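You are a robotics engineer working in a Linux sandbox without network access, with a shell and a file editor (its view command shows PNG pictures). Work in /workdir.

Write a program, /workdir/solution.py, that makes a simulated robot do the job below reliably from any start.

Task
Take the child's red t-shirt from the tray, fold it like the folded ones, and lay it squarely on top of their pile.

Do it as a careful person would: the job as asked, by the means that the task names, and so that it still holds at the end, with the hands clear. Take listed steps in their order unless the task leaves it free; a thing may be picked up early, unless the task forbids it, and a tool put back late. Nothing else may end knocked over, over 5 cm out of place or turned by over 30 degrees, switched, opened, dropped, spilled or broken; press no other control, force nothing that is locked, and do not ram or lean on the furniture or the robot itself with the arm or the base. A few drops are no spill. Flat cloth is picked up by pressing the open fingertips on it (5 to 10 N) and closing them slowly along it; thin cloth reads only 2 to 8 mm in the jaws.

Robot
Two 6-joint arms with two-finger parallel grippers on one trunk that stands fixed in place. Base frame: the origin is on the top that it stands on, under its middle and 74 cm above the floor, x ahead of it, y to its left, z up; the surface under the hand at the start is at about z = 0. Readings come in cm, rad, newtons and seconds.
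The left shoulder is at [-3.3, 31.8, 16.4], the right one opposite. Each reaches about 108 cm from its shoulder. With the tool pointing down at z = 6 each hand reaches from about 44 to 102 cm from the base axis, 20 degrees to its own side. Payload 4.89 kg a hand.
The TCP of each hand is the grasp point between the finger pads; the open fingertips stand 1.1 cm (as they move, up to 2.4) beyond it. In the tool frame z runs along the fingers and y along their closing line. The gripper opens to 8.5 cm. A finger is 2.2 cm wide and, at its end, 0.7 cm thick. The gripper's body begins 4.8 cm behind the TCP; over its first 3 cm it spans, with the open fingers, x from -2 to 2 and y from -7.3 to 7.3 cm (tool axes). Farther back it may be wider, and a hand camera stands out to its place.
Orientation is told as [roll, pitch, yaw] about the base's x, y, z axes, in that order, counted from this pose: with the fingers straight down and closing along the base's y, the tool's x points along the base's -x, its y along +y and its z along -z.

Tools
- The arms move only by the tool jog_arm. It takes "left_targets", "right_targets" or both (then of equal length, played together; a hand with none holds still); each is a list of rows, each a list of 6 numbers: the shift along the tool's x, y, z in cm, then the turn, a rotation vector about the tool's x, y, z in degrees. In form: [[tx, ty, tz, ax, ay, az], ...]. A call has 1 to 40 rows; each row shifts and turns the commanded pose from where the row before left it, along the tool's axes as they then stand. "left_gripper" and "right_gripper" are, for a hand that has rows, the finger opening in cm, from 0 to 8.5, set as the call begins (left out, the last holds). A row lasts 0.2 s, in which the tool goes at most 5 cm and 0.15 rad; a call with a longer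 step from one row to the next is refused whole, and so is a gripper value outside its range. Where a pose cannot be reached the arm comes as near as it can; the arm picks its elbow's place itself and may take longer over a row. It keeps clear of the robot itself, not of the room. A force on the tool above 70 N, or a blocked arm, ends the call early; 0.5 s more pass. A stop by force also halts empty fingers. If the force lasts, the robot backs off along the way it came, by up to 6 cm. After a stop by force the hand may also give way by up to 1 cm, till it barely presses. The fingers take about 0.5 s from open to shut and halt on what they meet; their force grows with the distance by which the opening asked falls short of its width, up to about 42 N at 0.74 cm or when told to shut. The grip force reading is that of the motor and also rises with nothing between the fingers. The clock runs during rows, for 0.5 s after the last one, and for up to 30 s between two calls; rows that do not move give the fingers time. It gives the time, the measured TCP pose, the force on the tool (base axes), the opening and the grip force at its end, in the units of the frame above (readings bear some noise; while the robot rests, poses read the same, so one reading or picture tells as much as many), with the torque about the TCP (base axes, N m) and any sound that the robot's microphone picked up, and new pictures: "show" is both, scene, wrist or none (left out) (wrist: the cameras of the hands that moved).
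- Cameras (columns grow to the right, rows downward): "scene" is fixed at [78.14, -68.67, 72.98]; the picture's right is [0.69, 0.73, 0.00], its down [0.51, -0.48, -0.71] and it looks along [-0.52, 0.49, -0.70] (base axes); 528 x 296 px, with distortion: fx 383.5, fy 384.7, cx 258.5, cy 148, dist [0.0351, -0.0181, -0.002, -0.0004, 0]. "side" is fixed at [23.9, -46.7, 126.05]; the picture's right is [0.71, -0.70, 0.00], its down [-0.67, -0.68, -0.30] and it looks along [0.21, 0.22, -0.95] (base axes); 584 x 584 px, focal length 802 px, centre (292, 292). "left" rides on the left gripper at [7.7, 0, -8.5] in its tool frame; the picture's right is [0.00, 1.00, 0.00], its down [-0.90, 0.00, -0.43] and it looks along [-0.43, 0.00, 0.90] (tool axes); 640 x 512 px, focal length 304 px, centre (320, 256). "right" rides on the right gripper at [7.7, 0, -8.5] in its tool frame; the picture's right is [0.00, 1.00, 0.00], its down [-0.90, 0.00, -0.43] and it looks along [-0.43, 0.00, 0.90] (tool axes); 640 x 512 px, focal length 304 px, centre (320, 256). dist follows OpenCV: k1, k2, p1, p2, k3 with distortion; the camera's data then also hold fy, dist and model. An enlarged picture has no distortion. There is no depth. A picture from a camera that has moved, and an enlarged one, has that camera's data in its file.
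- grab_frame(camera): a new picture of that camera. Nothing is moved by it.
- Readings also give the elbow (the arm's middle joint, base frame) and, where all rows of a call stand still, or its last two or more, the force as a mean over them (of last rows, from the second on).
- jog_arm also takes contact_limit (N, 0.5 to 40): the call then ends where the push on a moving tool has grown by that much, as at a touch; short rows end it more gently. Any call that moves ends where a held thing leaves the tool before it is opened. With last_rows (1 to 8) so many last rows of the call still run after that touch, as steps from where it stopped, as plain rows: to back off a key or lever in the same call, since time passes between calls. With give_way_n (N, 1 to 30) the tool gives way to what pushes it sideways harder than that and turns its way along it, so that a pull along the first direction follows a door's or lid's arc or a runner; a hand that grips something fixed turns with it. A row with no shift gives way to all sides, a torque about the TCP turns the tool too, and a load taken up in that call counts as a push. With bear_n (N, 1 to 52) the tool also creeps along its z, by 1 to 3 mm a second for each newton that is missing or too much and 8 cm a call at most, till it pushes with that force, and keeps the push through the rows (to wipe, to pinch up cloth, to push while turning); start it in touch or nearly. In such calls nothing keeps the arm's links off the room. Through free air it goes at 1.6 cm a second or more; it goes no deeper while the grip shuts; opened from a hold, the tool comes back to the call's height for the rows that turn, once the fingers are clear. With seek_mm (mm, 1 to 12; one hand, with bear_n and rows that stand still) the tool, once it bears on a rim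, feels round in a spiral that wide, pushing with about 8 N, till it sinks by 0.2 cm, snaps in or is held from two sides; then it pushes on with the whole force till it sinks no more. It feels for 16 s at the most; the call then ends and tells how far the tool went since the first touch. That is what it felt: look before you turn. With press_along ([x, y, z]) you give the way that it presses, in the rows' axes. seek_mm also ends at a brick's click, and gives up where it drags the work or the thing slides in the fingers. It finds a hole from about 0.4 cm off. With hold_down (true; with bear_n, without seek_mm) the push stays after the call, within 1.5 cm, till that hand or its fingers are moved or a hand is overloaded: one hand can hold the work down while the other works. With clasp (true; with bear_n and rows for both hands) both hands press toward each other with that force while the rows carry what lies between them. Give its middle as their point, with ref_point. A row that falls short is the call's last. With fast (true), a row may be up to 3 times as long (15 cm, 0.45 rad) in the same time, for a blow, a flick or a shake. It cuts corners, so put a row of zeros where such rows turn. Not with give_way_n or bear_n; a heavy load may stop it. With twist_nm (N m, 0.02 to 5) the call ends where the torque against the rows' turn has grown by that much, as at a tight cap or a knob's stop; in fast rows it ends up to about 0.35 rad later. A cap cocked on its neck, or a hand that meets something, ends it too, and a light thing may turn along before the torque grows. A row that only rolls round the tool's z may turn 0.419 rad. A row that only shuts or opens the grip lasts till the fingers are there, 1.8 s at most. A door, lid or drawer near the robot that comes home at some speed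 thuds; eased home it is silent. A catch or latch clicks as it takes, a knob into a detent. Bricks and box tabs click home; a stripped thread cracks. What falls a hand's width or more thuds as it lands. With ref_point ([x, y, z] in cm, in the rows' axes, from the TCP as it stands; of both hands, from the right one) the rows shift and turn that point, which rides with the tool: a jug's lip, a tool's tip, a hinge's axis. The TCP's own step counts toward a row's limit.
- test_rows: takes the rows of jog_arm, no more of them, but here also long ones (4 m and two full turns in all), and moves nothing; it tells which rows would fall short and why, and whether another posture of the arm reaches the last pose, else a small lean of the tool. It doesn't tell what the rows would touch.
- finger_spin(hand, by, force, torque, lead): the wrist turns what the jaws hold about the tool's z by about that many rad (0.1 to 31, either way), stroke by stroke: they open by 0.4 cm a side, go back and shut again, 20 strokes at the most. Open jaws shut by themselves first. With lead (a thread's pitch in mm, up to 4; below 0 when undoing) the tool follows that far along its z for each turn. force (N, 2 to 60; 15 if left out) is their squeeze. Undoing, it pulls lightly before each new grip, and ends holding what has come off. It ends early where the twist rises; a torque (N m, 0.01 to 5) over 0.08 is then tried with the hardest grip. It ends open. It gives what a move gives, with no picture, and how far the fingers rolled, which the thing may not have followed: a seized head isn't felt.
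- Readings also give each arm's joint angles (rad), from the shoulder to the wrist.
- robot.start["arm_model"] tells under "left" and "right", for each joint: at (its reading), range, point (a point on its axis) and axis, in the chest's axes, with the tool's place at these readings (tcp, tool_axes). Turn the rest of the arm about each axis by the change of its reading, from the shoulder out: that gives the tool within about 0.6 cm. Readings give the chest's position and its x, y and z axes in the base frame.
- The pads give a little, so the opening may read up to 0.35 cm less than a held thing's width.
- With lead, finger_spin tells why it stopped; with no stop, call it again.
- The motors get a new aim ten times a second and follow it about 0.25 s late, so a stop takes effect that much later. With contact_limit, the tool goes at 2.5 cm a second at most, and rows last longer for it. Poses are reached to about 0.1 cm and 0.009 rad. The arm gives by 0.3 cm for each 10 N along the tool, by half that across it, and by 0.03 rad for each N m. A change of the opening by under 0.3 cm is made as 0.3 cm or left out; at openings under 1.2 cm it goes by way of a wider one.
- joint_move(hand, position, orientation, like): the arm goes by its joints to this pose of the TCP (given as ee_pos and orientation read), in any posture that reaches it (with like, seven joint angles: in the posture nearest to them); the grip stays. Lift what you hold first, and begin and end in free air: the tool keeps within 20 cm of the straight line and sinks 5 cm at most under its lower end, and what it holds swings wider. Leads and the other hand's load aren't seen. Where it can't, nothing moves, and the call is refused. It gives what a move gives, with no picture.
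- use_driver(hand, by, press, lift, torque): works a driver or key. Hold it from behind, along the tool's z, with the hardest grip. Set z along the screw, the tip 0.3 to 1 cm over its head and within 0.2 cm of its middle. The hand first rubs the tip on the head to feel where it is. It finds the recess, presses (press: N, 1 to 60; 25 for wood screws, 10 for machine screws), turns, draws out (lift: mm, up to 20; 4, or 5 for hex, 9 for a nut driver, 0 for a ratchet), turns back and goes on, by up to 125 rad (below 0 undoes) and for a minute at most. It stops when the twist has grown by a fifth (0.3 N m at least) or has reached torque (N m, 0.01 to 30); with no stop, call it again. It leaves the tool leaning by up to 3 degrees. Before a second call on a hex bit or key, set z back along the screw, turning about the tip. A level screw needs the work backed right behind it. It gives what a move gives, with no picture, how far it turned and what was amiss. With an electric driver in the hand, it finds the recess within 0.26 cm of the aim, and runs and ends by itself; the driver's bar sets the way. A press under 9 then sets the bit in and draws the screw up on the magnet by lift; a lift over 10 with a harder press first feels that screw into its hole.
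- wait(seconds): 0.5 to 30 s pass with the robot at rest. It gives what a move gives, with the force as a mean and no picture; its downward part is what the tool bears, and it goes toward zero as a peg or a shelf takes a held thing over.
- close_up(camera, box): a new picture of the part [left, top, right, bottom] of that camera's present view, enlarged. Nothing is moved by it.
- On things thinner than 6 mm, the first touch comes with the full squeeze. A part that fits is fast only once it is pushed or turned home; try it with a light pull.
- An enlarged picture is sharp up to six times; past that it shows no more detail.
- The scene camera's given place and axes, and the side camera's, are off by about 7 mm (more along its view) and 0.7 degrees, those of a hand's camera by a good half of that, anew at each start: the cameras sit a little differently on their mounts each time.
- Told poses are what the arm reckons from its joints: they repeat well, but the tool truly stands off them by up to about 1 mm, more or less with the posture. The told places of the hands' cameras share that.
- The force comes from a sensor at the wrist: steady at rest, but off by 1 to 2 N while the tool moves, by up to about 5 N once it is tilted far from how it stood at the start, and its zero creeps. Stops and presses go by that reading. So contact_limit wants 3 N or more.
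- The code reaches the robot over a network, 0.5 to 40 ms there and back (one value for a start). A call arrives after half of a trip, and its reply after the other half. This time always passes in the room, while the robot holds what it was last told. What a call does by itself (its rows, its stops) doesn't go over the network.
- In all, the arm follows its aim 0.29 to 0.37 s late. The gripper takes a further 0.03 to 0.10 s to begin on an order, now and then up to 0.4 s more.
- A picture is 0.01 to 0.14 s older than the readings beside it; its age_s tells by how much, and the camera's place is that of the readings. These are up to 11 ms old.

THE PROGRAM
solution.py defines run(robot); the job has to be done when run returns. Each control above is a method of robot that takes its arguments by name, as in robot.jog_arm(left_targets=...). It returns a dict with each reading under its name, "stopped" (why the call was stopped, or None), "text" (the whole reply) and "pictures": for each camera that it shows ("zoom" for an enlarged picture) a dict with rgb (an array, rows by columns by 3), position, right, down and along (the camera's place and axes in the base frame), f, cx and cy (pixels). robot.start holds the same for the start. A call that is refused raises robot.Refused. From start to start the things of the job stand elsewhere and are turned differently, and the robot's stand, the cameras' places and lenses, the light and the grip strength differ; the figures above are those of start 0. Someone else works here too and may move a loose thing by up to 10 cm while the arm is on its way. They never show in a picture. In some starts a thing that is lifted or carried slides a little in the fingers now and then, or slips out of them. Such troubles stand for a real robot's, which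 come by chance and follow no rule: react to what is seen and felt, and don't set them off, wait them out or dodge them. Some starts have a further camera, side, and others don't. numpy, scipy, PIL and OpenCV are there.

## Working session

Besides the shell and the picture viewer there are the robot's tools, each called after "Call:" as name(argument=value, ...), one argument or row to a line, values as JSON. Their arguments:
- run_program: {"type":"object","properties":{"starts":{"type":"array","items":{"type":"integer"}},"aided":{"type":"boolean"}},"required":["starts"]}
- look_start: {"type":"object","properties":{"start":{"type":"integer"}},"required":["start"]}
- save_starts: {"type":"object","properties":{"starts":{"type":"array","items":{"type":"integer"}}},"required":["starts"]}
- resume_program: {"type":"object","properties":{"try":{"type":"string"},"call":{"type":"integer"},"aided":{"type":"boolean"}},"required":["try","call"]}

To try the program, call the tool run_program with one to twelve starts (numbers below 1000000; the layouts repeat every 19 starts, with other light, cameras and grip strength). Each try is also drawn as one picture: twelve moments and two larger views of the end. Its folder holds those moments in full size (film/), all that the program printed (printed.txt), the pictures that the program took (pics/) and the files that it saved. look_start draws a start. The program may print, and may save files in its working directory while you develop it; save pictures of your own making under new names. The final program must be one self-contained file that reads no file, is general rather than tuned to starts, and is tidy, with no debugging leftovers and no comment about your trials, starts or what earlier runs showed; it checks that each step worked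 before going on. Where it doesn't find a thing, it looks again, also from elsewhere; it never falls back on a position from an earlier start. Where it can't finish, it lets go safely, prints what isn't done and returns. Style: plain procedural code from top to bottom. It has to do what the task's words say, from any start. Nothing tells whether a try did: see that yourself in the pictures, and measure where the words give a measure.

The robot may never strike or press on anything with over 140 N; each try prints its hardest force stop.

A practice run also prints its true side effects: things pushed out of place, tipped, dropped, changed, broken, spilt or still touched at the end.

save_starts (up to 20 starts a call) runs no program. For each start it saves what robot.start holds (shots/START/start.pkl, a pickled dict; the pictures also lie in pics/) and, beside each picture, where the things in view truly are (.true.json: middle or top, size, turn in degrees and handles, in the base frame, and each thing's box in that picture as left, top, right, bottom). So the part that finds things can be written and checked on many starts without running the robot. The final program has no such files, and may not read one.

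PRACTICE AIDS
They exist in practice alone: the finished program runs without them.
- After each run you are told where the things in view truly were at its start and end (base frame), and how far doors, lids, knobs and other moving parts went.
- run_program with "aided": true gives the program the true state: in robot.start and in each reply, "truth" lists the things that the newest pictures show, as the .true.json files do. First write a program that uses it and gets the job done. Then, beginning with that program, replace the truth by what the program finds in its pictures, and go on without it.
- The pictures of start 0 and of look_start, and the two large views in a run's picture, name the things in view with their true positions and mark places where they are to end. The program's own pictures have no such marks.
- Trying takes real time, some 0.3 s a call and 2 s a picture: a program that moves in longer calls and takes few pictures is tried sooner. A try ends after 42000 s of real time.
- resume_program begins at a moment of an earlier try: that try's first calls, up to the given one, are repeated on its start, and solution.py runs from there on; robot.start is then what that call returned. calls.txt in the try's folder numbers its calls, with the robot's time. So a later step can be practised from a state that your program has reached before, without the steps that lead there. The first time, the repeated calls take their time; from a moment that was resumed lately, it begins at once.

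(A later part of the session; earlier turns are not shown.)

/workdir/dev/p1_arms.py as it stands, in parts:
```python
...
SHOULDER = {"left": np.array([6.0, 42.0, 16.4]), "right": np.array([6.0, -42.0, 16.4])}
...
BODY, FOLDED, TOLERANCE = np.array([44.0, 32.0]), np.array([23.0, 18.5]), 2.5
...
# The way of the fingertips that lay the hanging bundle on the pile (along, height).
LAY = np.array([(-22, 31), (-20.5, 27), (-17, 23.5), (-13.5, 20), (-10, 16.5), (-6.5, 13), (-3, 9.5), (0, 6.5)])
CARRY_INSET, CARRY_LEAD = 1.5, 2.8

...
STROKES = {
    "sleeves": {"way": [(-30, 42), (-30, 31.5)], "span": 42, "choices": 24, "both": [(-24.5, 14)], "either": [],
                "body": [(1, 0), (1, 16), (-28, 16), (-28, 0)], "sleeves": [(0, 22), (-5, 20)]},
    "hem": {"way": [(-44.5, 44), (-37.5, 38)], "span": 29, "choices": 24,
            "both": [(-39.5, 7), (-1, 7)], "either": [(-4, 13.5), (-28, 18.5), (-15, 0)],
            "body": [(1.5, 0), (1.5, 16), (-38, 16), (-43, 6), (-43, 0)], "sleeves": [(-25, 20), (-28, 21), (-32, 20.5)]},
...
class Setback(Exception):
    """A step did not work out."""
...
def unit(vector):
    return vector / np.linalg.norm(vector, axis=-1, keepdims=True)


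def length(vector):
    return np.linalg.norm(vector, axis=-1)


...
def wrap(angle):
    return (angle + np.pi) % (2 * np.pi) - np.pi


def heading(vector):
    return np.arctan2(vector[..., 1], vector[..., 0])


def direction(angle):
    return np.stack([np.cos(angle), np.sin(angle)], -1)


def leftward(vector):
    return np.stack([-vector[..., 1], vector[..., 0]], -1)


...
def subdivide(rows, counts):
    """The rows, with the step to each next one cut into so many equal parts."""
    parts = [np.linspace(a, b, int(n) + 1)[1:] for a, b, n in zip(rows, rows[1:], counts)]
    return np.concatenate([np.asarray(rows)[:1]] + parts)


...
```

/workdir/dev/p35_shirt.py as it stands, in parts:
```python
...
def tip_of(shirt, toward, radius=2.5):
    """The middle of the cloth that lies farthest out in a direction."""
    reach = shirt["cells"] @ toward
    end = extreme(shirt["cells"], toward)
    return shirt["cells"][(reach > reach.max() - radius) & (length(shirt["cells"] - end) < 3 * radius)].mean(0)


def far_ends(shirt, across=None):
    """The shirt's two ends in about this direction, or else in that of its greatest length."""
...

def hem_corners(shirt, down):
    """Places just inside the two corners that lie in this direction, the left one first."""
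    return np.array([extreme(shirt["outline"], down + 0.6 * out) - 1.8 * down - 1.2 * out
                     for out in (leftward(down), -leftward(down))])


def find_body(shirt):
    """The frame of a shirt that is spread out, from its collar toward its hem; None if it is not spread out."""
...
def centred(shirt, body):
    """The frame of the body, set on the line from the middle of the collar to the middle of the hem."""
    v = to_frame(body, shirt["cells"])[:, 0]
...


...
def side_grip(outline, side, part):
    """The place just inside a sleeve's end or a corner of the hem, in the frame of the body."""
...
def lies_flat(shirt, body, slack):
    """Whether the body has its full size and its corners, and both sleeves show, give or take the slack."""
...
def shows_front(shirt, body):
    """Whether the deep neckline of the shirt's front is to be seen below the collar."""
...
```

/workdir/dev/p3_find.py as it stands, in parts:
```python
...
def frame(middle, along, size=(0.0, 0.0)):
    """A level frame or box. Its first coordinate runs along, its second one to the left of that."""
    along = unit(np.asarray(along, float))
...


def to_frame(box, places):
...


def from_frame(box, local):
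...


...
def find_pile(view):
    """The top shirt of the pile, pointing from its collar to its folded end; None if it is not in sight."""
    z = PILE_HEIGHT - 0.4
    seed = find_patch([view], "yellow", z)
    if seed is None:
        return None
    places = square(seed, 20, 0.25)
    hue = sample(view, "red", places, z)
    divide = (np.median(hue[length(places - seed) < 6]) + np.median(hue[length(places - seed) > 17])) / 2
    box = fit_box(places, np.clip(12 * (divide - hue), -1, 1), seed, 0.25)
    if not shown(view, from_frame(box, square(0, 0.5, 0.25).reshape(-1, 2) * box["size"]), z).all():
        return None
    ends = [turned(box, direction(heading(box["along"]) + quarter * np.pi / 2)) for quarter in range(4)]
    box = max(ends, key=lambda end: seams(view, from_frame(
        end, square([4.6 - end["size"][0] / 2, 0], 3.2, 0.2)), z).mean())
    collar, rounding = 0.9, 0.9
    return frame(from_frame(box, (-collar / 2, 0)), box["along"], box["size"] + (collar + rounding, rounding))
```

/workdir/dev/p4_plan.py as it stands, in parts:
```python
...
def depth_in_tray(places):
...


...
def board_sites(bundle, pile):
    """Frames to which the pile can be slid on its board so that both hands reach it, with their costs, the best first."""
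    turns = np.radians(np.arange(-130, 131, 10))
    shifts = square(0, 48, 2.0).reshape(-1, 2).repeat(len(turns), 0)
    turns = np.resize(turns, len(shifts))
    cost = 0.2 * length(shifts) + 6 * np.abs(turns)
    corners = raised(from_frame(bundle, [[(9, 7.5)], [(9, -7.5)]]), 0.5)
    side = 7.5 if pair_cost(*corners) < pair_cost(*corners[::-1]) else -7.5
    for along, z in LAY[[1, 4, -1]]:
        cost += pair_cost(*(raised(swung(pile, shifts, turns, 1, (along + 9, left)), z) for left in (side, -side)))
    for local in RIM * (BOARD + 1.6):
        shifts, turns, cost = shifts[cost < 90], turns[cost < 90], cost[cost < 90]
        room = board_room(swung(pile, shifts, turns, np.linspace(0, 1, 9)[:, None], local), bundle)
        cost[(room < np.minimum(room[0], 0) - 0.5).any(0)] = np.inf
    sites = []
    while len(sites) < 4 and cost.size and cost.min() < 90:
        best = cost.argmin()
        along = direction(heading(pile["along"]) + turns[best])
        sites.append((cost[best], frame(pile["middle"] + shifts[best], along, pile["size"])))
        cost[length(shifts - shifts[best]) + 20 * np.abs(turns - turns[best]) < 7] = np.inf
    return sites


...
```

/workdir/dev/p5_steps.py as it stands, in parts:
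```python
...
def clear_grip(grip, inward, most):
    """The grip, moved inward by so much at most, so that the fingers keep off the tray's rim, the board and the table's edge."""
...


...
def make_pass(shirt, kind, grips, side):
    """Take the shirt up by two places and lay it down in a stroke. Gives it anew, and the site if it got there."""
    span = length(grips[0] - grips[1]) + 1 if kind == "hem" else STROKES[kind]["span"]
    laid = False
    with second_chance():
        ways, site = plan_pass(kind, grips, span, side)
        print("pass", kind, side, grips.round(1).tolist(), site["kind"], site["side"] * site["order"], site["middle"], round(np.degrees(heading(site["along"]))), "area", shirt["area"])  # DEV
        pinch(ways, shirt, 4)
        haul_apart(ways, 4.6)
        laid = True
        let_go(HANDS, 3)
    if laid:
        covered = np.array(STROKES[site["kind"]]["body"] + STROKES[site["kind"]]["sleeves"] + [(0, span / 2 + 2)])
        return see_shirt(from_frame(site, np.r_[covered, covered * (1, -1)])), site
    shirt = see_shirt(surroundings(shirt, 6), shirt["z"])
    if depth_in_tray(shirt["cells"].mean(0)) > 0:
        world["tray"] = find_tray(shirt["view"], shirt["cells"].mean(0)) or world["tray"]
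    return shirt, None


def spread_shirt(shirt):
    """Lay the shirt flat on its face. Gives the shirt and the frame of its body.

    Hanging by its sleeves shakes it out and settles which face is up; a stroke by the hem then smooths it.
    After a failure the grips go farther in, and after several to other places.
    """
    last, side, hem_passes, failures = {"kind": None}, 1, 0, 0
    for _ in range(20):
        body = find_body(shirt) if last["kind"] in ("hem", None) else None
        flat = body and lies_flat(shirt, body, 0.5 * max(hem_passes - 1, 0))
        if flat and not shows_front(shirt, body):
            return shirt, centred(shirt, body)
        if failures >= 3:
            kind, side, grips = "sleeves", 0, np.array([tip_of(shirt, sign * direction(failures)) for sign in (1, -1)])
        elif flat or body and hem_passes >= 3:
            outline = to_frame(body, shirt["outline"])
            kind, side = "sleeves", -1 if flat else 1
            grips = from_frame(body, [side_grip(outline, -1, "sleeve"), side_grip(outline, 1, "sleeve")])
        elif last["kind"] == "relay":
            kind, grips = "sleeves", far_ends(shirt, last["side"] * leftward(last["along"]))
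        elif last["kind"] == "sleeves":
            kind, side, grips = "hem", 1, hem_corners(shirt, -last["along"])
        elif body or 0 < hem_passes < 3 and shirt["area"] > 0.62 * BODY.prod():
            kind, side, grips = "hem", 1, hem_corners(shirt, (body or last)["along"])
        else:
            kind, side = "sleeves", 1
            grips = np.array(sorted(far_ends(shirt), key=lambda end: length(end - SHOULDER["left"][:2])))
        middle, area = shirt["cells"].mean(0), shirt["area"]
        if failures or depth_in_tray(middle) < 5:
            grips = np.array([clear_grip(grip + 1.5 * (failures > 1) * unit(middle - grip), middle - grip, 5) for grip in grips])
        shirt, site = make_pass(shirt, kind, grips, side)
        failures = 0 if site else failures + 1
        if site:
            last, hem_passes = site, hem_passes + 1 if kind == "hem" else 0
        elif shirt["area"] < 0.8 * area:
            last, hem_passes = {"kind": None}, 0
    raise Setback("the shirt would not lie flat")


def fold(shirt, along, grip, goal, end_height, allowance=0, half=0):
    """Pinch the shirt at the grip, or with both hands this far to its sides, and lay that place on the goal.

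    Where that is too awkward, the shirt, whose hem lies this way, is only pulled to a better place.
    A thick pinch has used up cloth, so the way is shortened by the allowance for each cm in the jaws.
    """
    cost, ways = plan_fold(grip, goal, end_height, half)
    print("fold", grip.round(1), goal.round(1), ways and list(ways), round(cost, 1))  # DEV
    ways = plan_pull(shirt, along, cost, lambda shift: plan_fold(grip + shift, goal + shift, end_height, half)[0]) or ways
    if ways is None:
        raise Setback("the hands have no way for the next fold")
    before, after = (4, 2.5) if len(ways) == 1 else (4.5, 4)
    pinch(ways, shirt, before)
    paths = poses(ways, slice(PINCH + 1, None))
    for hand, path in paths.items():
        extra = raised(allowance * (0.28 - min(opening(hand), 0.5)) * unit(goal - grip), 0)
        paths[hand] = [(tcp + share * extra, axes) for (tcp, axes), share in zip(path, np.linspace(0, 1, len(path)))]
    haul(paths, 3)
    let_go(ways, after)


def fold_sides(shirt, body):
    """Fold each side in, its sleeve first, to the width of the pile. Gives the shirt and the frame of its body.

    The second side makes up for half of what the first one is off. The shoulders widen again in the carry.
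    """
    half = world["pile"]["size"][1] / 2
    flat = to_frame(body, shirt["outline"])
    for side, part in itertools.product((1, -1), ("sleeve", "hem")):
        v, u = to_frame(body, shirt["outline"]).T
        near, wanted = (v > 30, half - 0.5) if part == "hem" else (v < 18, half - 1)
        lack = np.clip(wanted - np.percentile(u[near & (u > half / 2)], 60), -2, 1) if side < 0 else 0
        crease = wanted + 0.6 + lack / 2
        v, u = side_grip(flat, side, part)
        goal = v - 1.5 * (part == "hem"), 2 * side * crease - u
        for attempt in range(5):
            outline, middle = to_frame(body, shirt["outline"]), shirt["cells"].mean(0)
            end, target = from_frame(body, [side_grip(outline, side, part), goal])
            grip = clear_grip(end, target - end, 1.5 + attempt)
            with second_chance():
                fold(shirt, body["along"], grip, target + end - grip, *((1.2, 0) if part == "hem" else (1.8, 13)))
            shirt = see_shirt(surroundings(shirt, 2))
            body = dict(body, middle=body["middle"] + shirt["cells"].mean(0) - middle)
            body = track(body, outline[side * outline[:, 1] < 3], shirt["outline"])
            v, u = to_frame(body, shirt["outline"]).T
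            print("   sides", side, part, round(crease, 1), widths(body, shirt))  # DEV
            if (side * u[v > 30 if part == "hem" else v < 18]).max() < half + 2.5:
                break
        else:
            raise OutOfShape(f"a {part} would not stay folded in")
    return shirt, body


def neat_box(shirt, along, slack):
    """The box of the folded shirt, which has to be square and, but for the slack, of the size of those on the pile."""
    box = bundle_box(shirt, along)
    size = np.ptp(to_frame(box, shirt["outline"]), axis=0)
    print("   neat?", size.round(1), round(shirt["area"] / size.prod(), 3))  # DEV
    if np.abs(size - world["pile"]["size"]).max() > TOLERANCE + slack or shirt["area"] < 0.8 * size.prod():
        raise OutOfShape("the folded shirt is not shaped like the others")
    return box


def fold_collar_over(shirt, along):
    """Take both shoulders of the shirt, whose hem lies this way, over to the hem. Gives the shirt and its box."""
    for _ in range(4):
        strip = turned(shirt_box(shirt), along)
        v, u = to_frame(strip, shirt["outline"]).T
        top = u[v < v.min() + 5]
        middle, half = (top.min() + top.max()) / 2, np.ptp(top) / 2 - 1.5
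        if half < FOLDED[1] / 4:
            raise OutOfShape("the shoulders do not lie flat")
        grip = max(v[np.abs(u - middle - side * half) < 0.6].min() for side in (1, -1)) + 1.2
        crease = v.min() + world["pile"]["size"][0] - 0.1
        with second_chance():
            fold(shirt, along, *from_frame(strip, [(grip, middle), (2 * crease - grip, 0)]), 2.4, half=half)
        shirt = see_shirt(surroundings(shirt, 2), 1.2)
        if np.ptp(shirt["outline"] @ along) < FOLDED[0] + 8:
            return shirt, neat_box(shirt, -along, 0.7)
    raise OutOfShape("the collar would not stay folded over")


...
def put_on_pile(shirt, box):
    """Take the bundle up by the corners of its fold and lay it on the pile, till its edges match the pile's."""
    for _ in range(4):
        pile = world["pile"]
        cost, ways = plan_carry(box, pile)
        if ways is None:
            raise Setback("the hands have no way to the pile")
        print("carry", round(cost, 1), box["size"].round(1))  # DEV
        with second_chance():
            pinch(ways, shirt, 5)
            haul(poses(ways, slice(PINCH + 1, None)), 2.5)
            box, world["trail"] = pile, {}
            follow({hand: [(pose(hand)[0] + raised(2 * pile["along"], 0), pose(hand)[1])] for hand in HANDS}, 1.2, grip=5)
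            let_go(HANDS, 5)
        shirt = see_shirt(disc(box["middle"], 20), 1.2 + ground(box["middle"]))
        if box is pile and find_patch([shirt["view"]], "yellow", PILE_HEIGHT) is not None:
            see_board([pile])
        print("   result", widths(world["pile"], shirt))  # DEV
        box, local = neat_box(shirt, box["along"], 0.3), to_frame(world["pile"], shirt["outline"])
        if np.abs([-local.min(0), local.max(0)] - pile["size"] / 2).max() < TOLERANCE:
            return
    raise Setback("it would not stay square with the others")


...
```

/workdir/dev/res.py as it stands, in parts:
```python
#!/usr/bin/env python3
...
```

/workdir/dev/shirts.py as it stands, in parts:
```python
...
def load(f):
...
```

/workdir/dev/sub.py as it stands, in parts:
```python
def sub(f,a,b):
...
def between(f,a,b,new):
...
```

View /tmp/m.png

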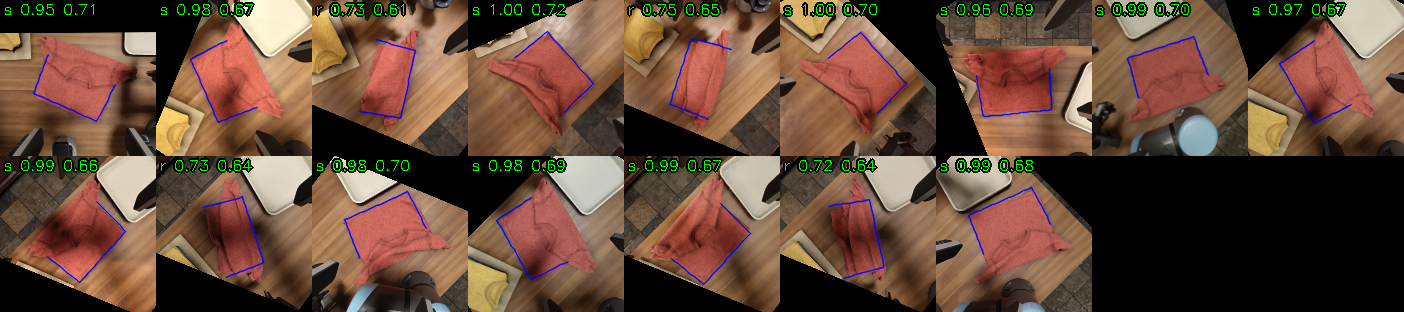

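```bash
cd /workdir; cat > /tmp/e1.py <<'E'
from sub import *
sub('p35_shirt.py','''def hem_corners(shirt, down):''','''def find_hem(shirt):
    """The direction in which the shirt's hem lies flat, with both its corners; None if it does not."""
    depth = 0.25 * (ndimage.distance_transform_edt(shirt["mask"]) - ndimage.distance_transform_edt(~shirt["mask"]))
    best = 0.9, None
    for angle, half in itertools.product(np.radians(np.arange(0, 360, 6)), (13, 15, 17)):
        edge = subdivide([(-14, -half - 1), (4, -half), (4, half), (-14, half + 1)], (9, 15, 9))
        inward = 2 * leftward(unit(np.gradient(edge, axis=0)))
        bands = from_frame(frame((0, 0), direction(angle)), [edge + inward, edge - inward])
        cells = (shirt["cells"][::37, None, None] + bands - shirt["places"][0, 0]) / 0.25
        cloth = ndimage.map_coordinates(depth.clip(-1, 1), np.moveaxis(cells, -1, 0), order=0, mode="nearest")
        fit = (cloth[:, 0] - cloth[:, 1]).mean(1).max() / 2
        if fit > best[0] and shirt["area"] > BODY.prod() / 2:
            best = fit, direction(angle)
    print("   hem?", best)  # DEV
    return best[1]


def corners_toward(shirt, down):''')
between('p5_steps.py','def spread_shirt(shirt):','def fold(shirt, along','''def spread_shirt(shirt):
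    """Lay the shirt flat on its face. Gives the shirt and the frame of its body.

    Hanging by its sleeves shakes it out and settles which face is up; a stroke by the hem then smooths it.
    As long as no hem shows, one pair of corners after another is tried. After a failure the grips go
    farther in, and after several to other places.
    """
    last, side, hem_passes, guesses, failures = {"kind": None}, 1, 0, 0, 0
    for _ in range(24):
        body = find_body(shirt) if last["kind"] in ("hem", None) else None
        flat = body and lies_flat(shirt, body, 0.5 * max(hem_passes - 1, 0))
        if flat and not shows_front(shirt, body):
            return shirt, centred(shirt, body)
        hem = find_hem(shirt)
        if failures >= 3:
            kind, side, grips = "sleeves", 0, np.array([tip_of(shirt, sign * direction(failures)) for sign in (1, -1)])
        elif flat or body and hem_passes >= 3:
            outline = to_frame(body, shirt["outline"])
            kind, side = "sleeves", -1 if flat else 1
            grips = from_frame(body, [side_grip(outline, -1, "sleeve"), side_grip(outline, 1, "sleeve")])
        elif last["kind"] == "relay":
            kind, grips = "sleeves", far_ends(shirt, last["side"] * leftward(last["along"]))
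        elif hem is not None and hem_passes < 3:
            kind, side, grips = "hem", 1, corners_toward(shirt, hem)
        elif last["kind"] and guesses % 3 < 2:
            grips = corners_toward(shirt, leftward(last["along"]) if guesses % 3 else -last["along"])
            kind, side, guesses = "hem" if length(grips[0] - grips[1]) < BODY[1] else "sleeves", 1, guesses + 1
        else:
            kind, side, guesses = "sleeves", 1, 0
            grips = np.array(sorted(far_ends(shirt), key=lambda end: length(end - SHOULDER["left"][:2])))
        middle, area = shirt["cells"].mean(0), shirt["area"]
        if failures or depth_in_tray(middle) < 5:
            grips = np.array([clear_grip(grip + 1.5 * (failures > 1) * unit(middle - grip), middle - grip, 5) for grip in grips])
        shirt, site = make_pass(shirt, kind, grips, side)
        failures = 0 if site else failures + 1
        if site:
            last, hem_passes = site, hem_passes + 1 if kind == "hem" and hem is not None else 0
        elif shirt["area"] < 0.8 * area:
            last, hem_passes = {"kind": None}, 0
    raise Setback("the shirt would not lie flat")


'''.replace('guesses % 3','guesses'))
sub('p5_steps.py','''    span = length(grips[0] - grips[1]) + 1 if kind == "hem" else STROKES[kind]["span"]''','''    span = max(length(grips[0] - grips[1]) + 1, BODY[1] - 5) if kind == "hem" else STROKES[kind]["span"]''')
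sub('p3_find.py','collar, rounding = 0.9, 0.9','collar, rounding = 0.9, 1.4')
sub('p5_steps.py','(v > 30, half - 0.5) if part == "hem" else (v < 18, half - 1)','(v > 30, half - 0.75) if part == "hem" else (v < 18, half - 1.25)')
sub('p5_steps.py','.max() < half + 2.5:','.max() < half + 2.2:')
sub('p5_steps.py','world["pile"]["size"][0] - 0.1','world["pile"]["size"][0] - 0.3')
sub('p5_steps.py','''    size = np.ptp(to_frame(box, shirt["outline"]), axis=0)
''','''    frames = [frame((0, 0), direction(heading(box["along"]) + turn)) for turn in np.linspace(-0.1, 0.1, 9)]
    size = min((np.ptp(to_frame(each, shirt["outline"]), axis=0) for each in frames), key=np.prod)
''')
sub('p5_steps.py','neat_box(shirt, -along, 0.7)','neat_box(shirt, -along, 0)')
sub('p5_steps.py','neat_box(shirt, box["along"], 0.3)','neat_box(shirt, box["along"], 0.3)')
sub('p1_arms.py','[(-22, 31), (-20.5, 27), (-17, 23.5), (-13.5, 20), (-10, 16.5), (-6.5, 13), (-3, 9.5), (0, 6.5)]','[(-23, 31), (-23, 27), (-21, 23.5), (-16.5, 21), (-12.5, 19), (-9, 16.3), (-5.6, 13), (-2.5, 9.5), (0, 6.5)]')
sub('p1_arms.py','1.5, 2.8','1.5, 3.2')
sub('p4_plan.py','LAY[[1, 4, -1]]','LAY[[1, 5, -1]]')
E
cd dev; PYTHONPATH=. python /tmp/e1.py; cd ..; grep -n "hem_corners" dev/p*.py; dev/build.sh dev/x_log.py; cp solution.py dev/old/v040.py
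cat > /tmp/w/t.py <<'E'
import sys,time; sys.path.insert(0,'/workdir/dev')
from data import *
D=pickle.load(open('/workdir/dev/masks.pkl','rb'))
for o in D:
    if o['regular'] and o['last'] and o['last'][0]=='sleeves':
        h=S.find_hem(o['shirt']); a=-S.direction(np.radians(o['last'][1]))
        print(np.degrees(S.wrap(S.heading(h)-S.heading(a))).round(),S.length(S.corners_toward(o['shirt'],h)-S.corners_toward(o['shirt'],a)).round(1))
E
OMP_NUM_THREADS=1 python /tmp/w/t.py | grep -v hem; python -m pyflakes solution.py 2>&1 | head
```

```text
1726 solution.py
2.0 [0.1 0.1]
-6.0 [0.2 0.2]
-3.0 [0.1 0.1]
-9.0 [0.3 0.3]
1.0 [0. 0.]
-2.0 [0.1 0.1]
-0.0 [0. 0.]
-2.0 [0.1 0.1]
4.0 [0.2 0.2]
-0.0 [0. 0.]
-2.0 [0.1 0.1]
4.0 [0.2 0.2]
python3.13: No module named pyflakes
```

Call:
run_program(
  starts=[627,629,631,641,673,683],
)

```text
start 627: the program ran to its end; ended at 310 s after 130 calls; force stops 0; side effects: none; picture: runs/040_start627/film.png
truly, at the start (base frame, cm): small red t-shirt middle [54.9, -38.4, 3.9], its own corners (two of the hem, then the upper outer ends) [[59.6, -38.5, 0.7], [55.6, -37.2, 0.5], [51.5, -30.5, 0.5], [55.4, -48.7, 0.5]], the middle of its top edge [49.5, -38.9, 1.1], 20% lying open; wash tray middle [54.5, -38.9, 1.6], turned 81.0 degrees
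truly, at the end (base frame, cm): small red t-shirt middle [53.5, 36.4, 6.3], its own corners (two of the hem, then the upper outer ends) [[46.4, 35.8, 6.1], [46.4, 38.3, 6.5], [51.7, 38.6, 6.7], [50.5, 29.8, 5.9]], the middle of its top edge [42.1, 37.4, 5.1], 28% lying open; folded t-shirt middle [53.0, 36.0, 3.9], turned 82.0 degrees; folded t-shirt middle [53.3, 37.5, 1.8], turned 80.0 degrees; linen board middle [53.2, 36.5, 0.4], turned 81.0 degrees

start 629: the program ran to its end; ended at 597 s after 222 calls; force stops 0; side effects: none; picture: runs/040_start629/film.png
truly, at the start (base frame, cm): small red t-shirt middle [35.9, -2.0, 3.9], its own corners (two of the hem, then the upper outer ends) [[39.2, 1.2, 0.7], [35.5, -0.7, 0.5], [27.9, 1.0, 0.5], [43.6, -9.0, 0.5]], the middle of its top edge [32.4, -6.4, 1.1], 21% lying open; wash tray middle [36.0, -2.8, 1.6], turned 127.0 degrees
truly, at the end (base frame, cm): small red t-shirt middle [-17.1, 50.4, 6.2], its own corners (two of the hem, then the upper outer ends) [[-20.7, 42.2, 5.9], [-24.6, 46.7, 6.3], [-18.8, 53.0, 6.8], [-17.7, 45.2, 6.0]], the middle of its top edge [-26.2, 44.5, 5.1], 28% lying open; folded t-shirt middle [-17.4, 49.7, 3.9], turned 134.0 degrees; folded t-shirt middle [-18.1, 50.5, 1.8], turned 131.0 degrees; linen board middle [-17.7, 50.1, 0.4], turned 133.0 degrees

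start 631: the program ran to its end; ended at 320 s after 136 calls; force stops 0; side effects: none; picture: runs/040_start631/film.png
truly, at the start (base frame, cm): small red t-shirt middle [57.6, -49.4, 3.9], its own corners (two of the hem, then the upper outer ends) [[62.1, -48.1, 0.7], [57.9, -48.1, 0.5], [52.0, -42.9, 0.5], [61.1, -59.2, 0.5]], the middle of its top edge [52.5, -51.5, 1.1], 20% lying open; folded t-shirt middle [51.9, 15.5, 3.9], turned 112.0 degrees; folded t-shirt middle [51.6, 16.2, 1.8], turned 110.0 degrees; wash tray middle [57.3, -50.1, 1.6], turned 98.0 degrees; linen board middle [51.8, 16.0, 0.4], turned 111.0 degrees
truly, at the end (base frame, cm): small red t-shirt middle [52.8, 16.9, 6.4], its own corners (two of the hem, then the upper outer ends) [[46.3, 9.6, 6.6], [44.9, 17.3, 5.9], [50.2, 17.3, 5.9], [50.5, 15.0, 6.7]], the middle of its top edge [43.3, 12.2, 5.1], 27% lying open; folded t-shirt middle [51.9, 15.5, 3.9], turned 112.0 degrees; folded t-shirt middle [51.6, 16.2, 1.8], turned 110.0 degrees; linen board middle [51.8, 16.0, 0.4], turned 111.0 degrees
Trying again, because the right hand did not get where it was to go (out of reach).

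start 641: the program ran to its end; ended at 593 s after 215 calls; force stops 0; side effects: none; picture: runs/040_start641/film.png
truly, at the start (base frame, cm): small red t-shirt middle [28.4, 0.5, 3.9], its own corners (two of the hem, then the upper outer ends) [[30.2, 4.7, 0.7], [27.6, 1.5, 0.5], [19.8, 0.1, 0.5], [38.2, -2.9, 0.5]], the middle of its top edge [27.0, -4.9, 1.1], 21% lying open
truly, at the end (base frame, cm): small red t-shirt middle [-19.8, 49.8, 6.4], its own corners (two of the hem, then the upper outer ends) [[-21.8, 40.9, 6.0], [-23.8, 44.3, 6.3], [-25.7, 52.5, 7.0], [-17.2, 42.2, 5.9]], the middle of its top edge [-26.1, 40.6, 5.1], 27% lying open; folded t-shirt middle [-19.9, 49.2, 3.9], turned 152.0 degrees; folded t-shirt middle [-20.3, 49.3, 1.8], turned 150.0 degrees; linen board middle [-20.3, 49.5, 0.4], turned 151.0 degrees

start 673: the program ran to its end; ended at 1347 s after 497 calls; force stops 0; side effects: none; picture: runs/040_start673/film.png
truly, at the start (base frame, cm): small red t-shirt middle [68.3, -27.9, 3.9], its own corners (two of the hem, then the upper outer ends) [[71.6, -24.6, 0.7], [67.9, -26.6, 0.5], [60.2, -24.9, 0.5], [76.1, -34.8, 0.5]], the middle of its top edge [64.9, -32.2, 1.1], 20% lying open; wash tray middle [68.4, -28.6, 1.6], turned 127.0 degrees
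truly, at the end (base frame, cm): small red t-shirt middle [16.0, 16.0, 6.0], its own corners (two of the hem, then the upper outer ends) [[5.5, 11.8, 5.2], [20.9, 7.5, 5.6], [13.8, 6.8, 5.2], [6.6, 15.4, 6.0]], the middle of its top edge [9.3, 6.1, 5.1], 32% lying open; folded t-shirt middle [17.0, 14.9, 3.9], turned 157.0 degrees; folded t-shirt middle [16.4, 15.2, 1.8], turned 154.0 degrees; linen board middle [17.4, 15.5, 0.4], turned 156.0 degrees
Starting over, because the folded shirt is not shaped like the others.
Trying again, because the pinch missed the cloth.
Starting over, because the folded shirt is not shaped like the others.

start 683: the program ran to its end; ended at 507 s after 199 calls; force stops 0; side effects: none; picture: runs/040_start683/film.png
truly, at the start (base frame, cm): small red t-shirt middle [59.2, -20.6, 3.9], its own corners (two of the hem, then the upper outer ends) [[62.9, -17.8, 0.7], [59.1, -19.3, 0.5], [51.6, -16.7, 0.5], [66.1, -28.4, 0.5]], the middle of its top edge [55.3, -24.5, 1.1], 20% lying open; folded t-shirt middle [16.2, 20.6, 3.9], turned 132.0 degrees
truly, at the end (base frame, cm): small red t-shirt middle [17.1, 22.2, 6.3], its own corners (two of the hem, then the upper outer ends) [[14.7, 16.8, 6.1], [10.5, 21.2, 6.9], [14.4, 23.7, 5.9], [18.6, 14.5, 6.3]], the middle of its top edge [8.7, 13.8, 5.1], 30% lying open; folded t-shirt middle [15.9, 21.0, 3.9], turned 131.0 degrees; folded t-shirt middle [15.2, 22.0, 1.8], turned 128.0 degrees; linen board middle [15.7, 21.5, 0.4], turned 129.0 degrees
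Trying again, because the hands have no way to spread the shirt from where it lies.
```

```bash
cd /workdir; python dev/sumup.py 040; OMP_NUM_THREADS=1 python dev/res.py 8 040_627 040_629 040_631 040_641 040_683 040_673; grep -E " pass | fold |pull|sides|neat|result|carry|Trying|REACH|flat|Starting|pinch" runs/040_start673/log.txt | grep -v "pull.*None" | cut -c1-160
```

```text
040_start627 | passes 2 | retry 0 | bundle 23.8 x 17. | u -8.6 10.1 (w 18.7, fold end 17.6) | v -12.2 11.2 (l 23.4) | mid -0.5 | lays 1
040_start629 | passes 3 | retry 0 | bundle 23.3 x 17.5 | u -9.4 10.2 (w 19.6, fold end 17.8) | v -11.3 11.3 (l 22.6) | mid 0.0 | lays 1
040_start631 | passes 2 | retry 1 | bundle 23.9 x 17.5 | u -8.9 10.5 (w 19.4, fold end 17.1) | v -11.0 12.0 (l 23.0) | mid 0.5 | lays 1
040_start641 | passes 3 | retry 0 | bundle 23.1 x 17. | u -9.3 9.4 (w 18.7, fold end 17.6) | v -11.7 10.8 (l 22.5) | mid -0.4 | lays 1
040_start673 | passes 13 | retry 1 | bundle 23.2 x 18.5 | u -9.7 11.6 (w 21.3, fold end 19.1) | v -12.4 11.4 (l 23.8) | mid -0.5 | lays 4
040_start683 | passes 2 | retry 1 | bundle 23.8 x 18. | u -9.9 10.8 (w 20.7, fold end 18.8) | v -11.8 11.6 (l 23.4) | mid -0.1 | lays 1
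 48.4 1254 pass sleeves 1 [[58.9, -24.7], [77.5, -30.8]] sleeves 1 [52.  4.] 50 area 278.0
 96.7 1488    pinch [('left', 0.36, [59.0, -24.7, 3.1], 1), ('right', 0.32, [78.2, -31.0, 3.2], 15)]
114.0 1946 pass hem 1 [[47.2, -21.2], [27.4, -3.5]] hem 1 [ 40. -44.] -65 area 923.375
133.1 2109    pinch [('left', 0.29, [47.2, -21.2, 2.6], 0), ('right', 0.36, [27.6, -3.6, 2.8], 1)]
149.6 2413    flat? [43.5 32. ] [5.2 2.5] [-1.4 -2.2] 1.8 1355.1875
149.6 2415 fold [ 45.6 -13. ] [ 28.1 -21.2] ['left'] 1.0
165.9 2510    pinch [('left', 0.36, [45.6, -13.0, 2.7], 1)]
175.3 2612    sides 1 sleeve 8.9 -14.5/8.6 -19.5/8.5 -18.6/8.2 -16.3/8.3 -16.1/9.8 -15.8/14.2 -15.2/11.0 v 0.1 43.4
175.3 2612 fold [ 50.  -34.5] [ 43.7 -40.1] ['right'] 4.4
193.7 2690    pinch [('right', 0.25, [50.1, -34.6, 2.7], 0)]
202.4 2760    sides 1 hem 9.4 -14.6/8.3 -19.5/8.2 -18.2/8.2 -16.2/8.3 -15.8/8.3 -15.3/8.1 -14.4/9.6 v 0.1 43.4
202.4 2760 fold [ 11.4 -24.7] [ 27.4 -17.2] ['left'] 5.1
222.6 2855    pinch [('left', 0.36, [11.5, -24.7, 2.8], 0)]
231.1 2983    sides -1 sleeve 9.0 -7.4/8.4 -7.5/8.2 -7.9/8.2 -8.6/8.4 -11.8/8.5 -14.5/8.2 -11.7/9.8 v -0.1 43.9
231.1 2983 fold [ 26.3 -46.6] [ 34.3 -44.5] ['right'] 28.4
247.6 3070    pinch [('right', 0.36, [26.7, -47.2, 2.9], 15)]
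254.9 3182    sides -1 hem 9.7 -7.2/8.1 -7.3/8.3 -7.9/8.3 -8.6/8.4 -8.7/8.4 -8.4/8.0 -8.2/9.4 v 0.0 43.1
254.9 3182 fold [22.5 -9.2] [ 40.4 -46.2] ['left', 'right'] 31.9
282.2 3530    pinch [('left', 0.55, [28.0, -6.6, 2.9], 1), ('right', 0.29, [17.0, -11.9, 2.8], 0)]
292.9 3709    neat? [24.1 18.5] 0.85
296.2 3732 carry 74.2 [23.7 17. ]
330.1 3977    pinch [('left', 0.68, [39.3, -27.0, 3.2], 15), ('right', 0.8, [27.2, -32.6, 3.5], 15)]
361.3 4390    result -8.9/7.1 -12.1/7.7 -11.4/8.9 -10.1/9.0 -9.3/9.0 -9.0/8.8 -8.7/8.3 v -11.3 12.4
361.3 4390    neat? [24.  20.6] 0.839
361.3 4392 carry 59.8 [23.1 19. ]
381.1 4447    REACH ['left hand out of reach, approached as far as the arm can: row 3 (row 3: the arm would meet the other arm; short by 0.8 cm and 0.07 rad)'] 
387.4 4666    pinch [('left', 0.68, [14.6, 27.2, 8.6], 27), ('right', 0.4, [29.3, 23.3, 7.3], 30)]
404.1 4999    result -12.3/10.1 -11.4/10.4 -10.3/9.9 -9.8/9.2 -9.0/8.4 -8.8/7.8 -2.4/7.7 v -12.5 12.5
404.1 4999    neat? [23.3 23.2] 0.808
404.1 4999 Starting over, because the folded shirt is not shaped like the others.
413.3 5027 pass sleeves 1 [[15.4, 27.7], [23.3, 2.5]] sleeves 1 [ 24. -32.] -105 area 432.875
444.9 5315    pinch [('left', 0.8, [15.7, 27.0, 8.0], 15), ('right', 0.68, [23.3, 2.5, 7.3], 0)]
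461.9 5897 pass hem 1 [[19.5, -19.1], [31.6, -23.0]] hem 1 [ 40. -44.] -65 area 452.5625
500.0 6052    pinch [('left', 0.32, [19.5, -19.2, 2.6], 0), ('right', 0.36, [32.5, -22.2, 2.9], 30)]
518.7 6382 pass hem 1 [[43.5, -12.7], [50.7, -39.3]] hem 1 [ 40. -44.] -65 area 766.3125
539.6 6622    pinch [('left', 0.36, [43.6, -12.7, 2.7], 1), ('right', 0.21, [50.9, -39.2, 2.8], 0)]
560.2 6922    flat? [43.5 28.5] [4.3 5.7] [-3.1 -3.4] 3.1 1190.1875
560.2 6928 pass hem 1 [[16.8, -13.5], [39.7, -10.0]] hem -1 [ 16. -22.] -155 area 1190.1875
580.0 7043    pinch [('left', 0.36, [39.6, -10.0, 2.6], 0), ('right', 0.4, [16.9, -13.4, 2.8], 0)]
596.1 7258    flat? [43.3 31. ] [6.9 4.1] [-8.4 -0.4] 5.3 1270.875
596.1 7321 pass sleeves 1 [[9.2, -9.4], [48.9, -23.6]] sleeves 1 [52.  4.] 50 area 1270.875
643.2 7597    pinch [('left', 0.36, [9.2, -9.5, 2.6], 0), ('right', 0.47, [48.9, -23.6, 2.8], 0)]
654.1 7771 pass hem 1 [[50.8, -18.7], [32.6, -11.5]] hem 1 [ 40. -44.] -65 area 793.75
670.5 7884    pinch [('left', 0.29, [50.8, -18.7, 2.6], 0), ('right', 0.32, [32.6, -12.1, 2.8], 15)]
686.9 8157    flat? [43.5 29. ] [6.9 1.8] [-1.9 -4.4] 1.5 1190.75
686.9 8163 pass hem 1 [[12.8, -24.1], [26.7, -6.1]] hem -1 [ 16. -22.] -155 area 1190.75
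713.1 8431    pinch [('left', 0.47, [26.7, -6.2, 2.7], 0), ('right', 0.32, [12.0, -23.2, 2.8], 30)]
731.6 8763    flat? [43.6 30. ] [5.7 4.5] [-0.4 -4.2] 1.7 1278.9375
731.6 8765 fold [ 51.1 -24. ] [42.6 -9.2] ['right'] 1.0
745.2 8803    pinch [('right', 0.0, [51.2, -24.0, 5.6], 0)]
745.2 8803 Trying again, because the pinch missed the cloth.
751.6 8835    sides 1 sleeve 8.9 -13.4/10.2 -18.6/18.4 -15.7/18.3 -15.8/13.5 -15.4/13.0 -14.7/12.3 -6.2/13.4 v 0.4 44.0
751.6 8835 fold [ 46.2 -24.1] [42.4 -9.8] ['right'] 1.0
761.6 8956    pinch [('right', 0.4, [46.2, -24.2, 2.8], 1)]
769.5 9102    sides 1 sleeve 8.9 -13.6/9.2 -18.7/8.1 -17.0/6.6 -16.1/7.7 -15.5/11.3 -15.0/15.0 -14.7/11.9 v 0.7 41.4
769.5 9102 fold [ 28.4 -33. ] [ 20.7 -28.8] ['left'] 13.5
790.5 9214    pinch [('left', 0.29, [28.5, -33.0, 2.6], 0)]
799.5 9351    sides 1 hem 9.4 -13.6/8.8 -18.7/8.4 -15.8/7.6 -16.0/6.6 -15.3/8.0 -14.6/9.9 -14.1/11.5 v 0.5 42.9
799.5 9352 fold [35.9  8.3] [44.8 -7.2] ['left'] 1.0
810.6 9466    pinch [('left', 0.32, [36.0, 8.2, 2.8], 0)]
819.0 9642    sides -1 sleeve 8.9 -8.4/8.7 -9.2/8.5 -8.9/7.6 -11.5/6.7 -13.7/8.0 -14.7/10.0 -6.8/11.6 v 0.4 42.6
819.0 9643 fold [13.7 -9.7] [ 17.  -18.2] ['left'] 1.8
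826.9 9730    pinch [('left', 0.25, [13.7, -9.8, 2.6], 0)]
834.2 9864    sides -1 hem 9.2 -8.5/8.6 -9.3/8.4 -8.9/7.7 -9.5/6.8 -9.1/8.1 -8.4/9.6 -8.0/11.3 v 0.4 42.6
834.2 9865 fold [48.7 -5.2] [ 13.9 -24.7] ['left', 'right'] 54.7
866.0 10133    pinch [('left', 0.4, [45.2, 1.0, 2.8], 0), ('right', 0.25, [52.2, -11.4, 2.9], 0)]
878.6 10386    neat? [21.1 19.7] 0.923
881.7 10401 carry 10.1 [20.5 19. ]
904.8 10575    pinch [('left', 0.8, [23.7, -10.0, 3.4], 0), ('right', 0.72, [32.6, -22.5, 3.2], 0)]
924.6 10977    result -8.0/11.0 -10.2/11.9 -10.3/11.8 -10.5/11.1 -10.9/10.3 -10.1/9.5 -7.8/9.0 v -12.3 10.9
924.6 10977    neat? [23.3 22.4] 0.872
924.6 10977 Starting over, because the folded shirt is not shaped like the others.
933.8 11082 pass sleeves 1 [[4.9, 11.0], [27.1, 18.6]] sleeves -1 [ 30. -22.] -130 area 442.375
989.3 11402    pinch [('left', 0.51, [27.8, 18.8, 8.0], 15), ('right', 0.32, [5.4, 11.2, 7.8], 15)]
1008.8 11717 pass hem 1 [[24.5, -1.8], [43.5, 0.4]] hem 1 [ 40. -44.] -65 area 879.4375
1033.3 11933    pinch [('left', 0.21, [24.5, -1.8, 2.9], 0), ('right', 0.4, [43.6, -0.1, 2.8], 15)]
1051.5 12122    flat? [42.6 31. ] [2.4 3.1] [-1.2 -4. ] 1.3 1260.6875
1051.5 12196 pass sleeves -1 [[11.5, -23.6], [42.2, -11.3]] sleeves 1 [ 24. -32.] -105 area 1260.6875
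1100.3 12402    pinch [('left', 0.32, [42.2, -11.4, 2.6], 0), ('right', 0.47, [12.7, -23.2, 3.0], 30)]
1117.2 12626 pass hem 1 [[17.5, -5.4], [42.6, -9.6]] hem 1 [ 40. -44.] -65 area 999.875
1141.9 12801    pinch [('left', 0.44, [17.5, -5.4, 2.7], 0), ('right', 0.4, [42.6, -9.6, 2.6], 0)]
1159.3 13023    flat? [43.1 31.5] [4.5 2.7] [-3.1 -2.5] 0.6 1335.5
1159.3 13024 fold [44.1 -8.1] [ 28.  -14.9] ['left'] 1.0
1172.4 13084    pinch [('left', 0.32, [44.1, -8.2, 2.8], 0)]
1183.7 13159    sides 1 sleeve 8.8 -13.7/10.0 -18.9/10.0 -18.3/10.0 -15.7/9.9 -15.7/10.9 -15.7/11.8 -14.4/11.9 v -0.3 43.3
1183.7 13159 fold [ 49.6 -38.5] [ 43.9 -39.5] ['right'] 5.2
1204.0 13220    pinch [('right', 0.36, [49.6, -38.5, 2.8], 0)]
1216.2 13328    sides 1 hem 9.3 -14.4/9.4 -18.9/9.6 -18.1/9.8 -15.8/10.0 -15.6/10.1 -15.4/8.7 -14.2/7.8 v -0.1 43.2
1216.2 13328 fold [ 13.9 -27.2] [ 31.3 -20.1] ['left'] 12.3
1238.3 13400    pinch [('left', 0.44, [14.0, -27.2, 2.7], 0)]
1246.2 13486    sides -1 sleeve 8.2 -6.8/9.2 -7.3/9.6 -7.6/9.8 -7.9/9.9 -10.1/10.2 -13.5/8.7 -11.9/7.6 v -0.4 43.1
1246.2 13486 fold [ 27.3 -46. ] [ 35.1 -44.2] ['right'] 18.0
1263.1 13540    pinch [('right', 0.29, [27.6, -46.7, 2.8], 15)]
1270.7 13611    sides -1 hem 9.3 -6.5/9.3 -7.0/9.6 -7.4/9.8 -7.9/9.9 -8.5/10.2 -8.7/8.5 -8.9/7.3 v 0.3 43.3
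1270.7 13611 fold [25.2 -8.2] [ 40.8 -45.3] ['left', 'right'] 29.7
1290.0 13713    pinch [('left', 0.29, [31.1, -5.8, 2.8], 0), ('right', 0.36, [19.3, -10.7, 2.8], 0)]
1300.6 13848    neat? [23.3 20. ] 0.84
1303.9 13857 carry 57.1 [23.2 18.5]
1324.9 14045    pinch [('left', 0.65, [42.4, -26.9, 3.2], 1), ('right', 0.65, [28.3, -31.6, 3.3], 0)]
1346.8 14449    result -9.1/11.1 -9.2/11.6 -9.6/11.3 -9.7/10.8 -9.3/10.5 -8.7/10.4 -8.3/10.0 v -12.4 11.4
1346.8 14449    neat? [23.9 20.9] 0.892
```

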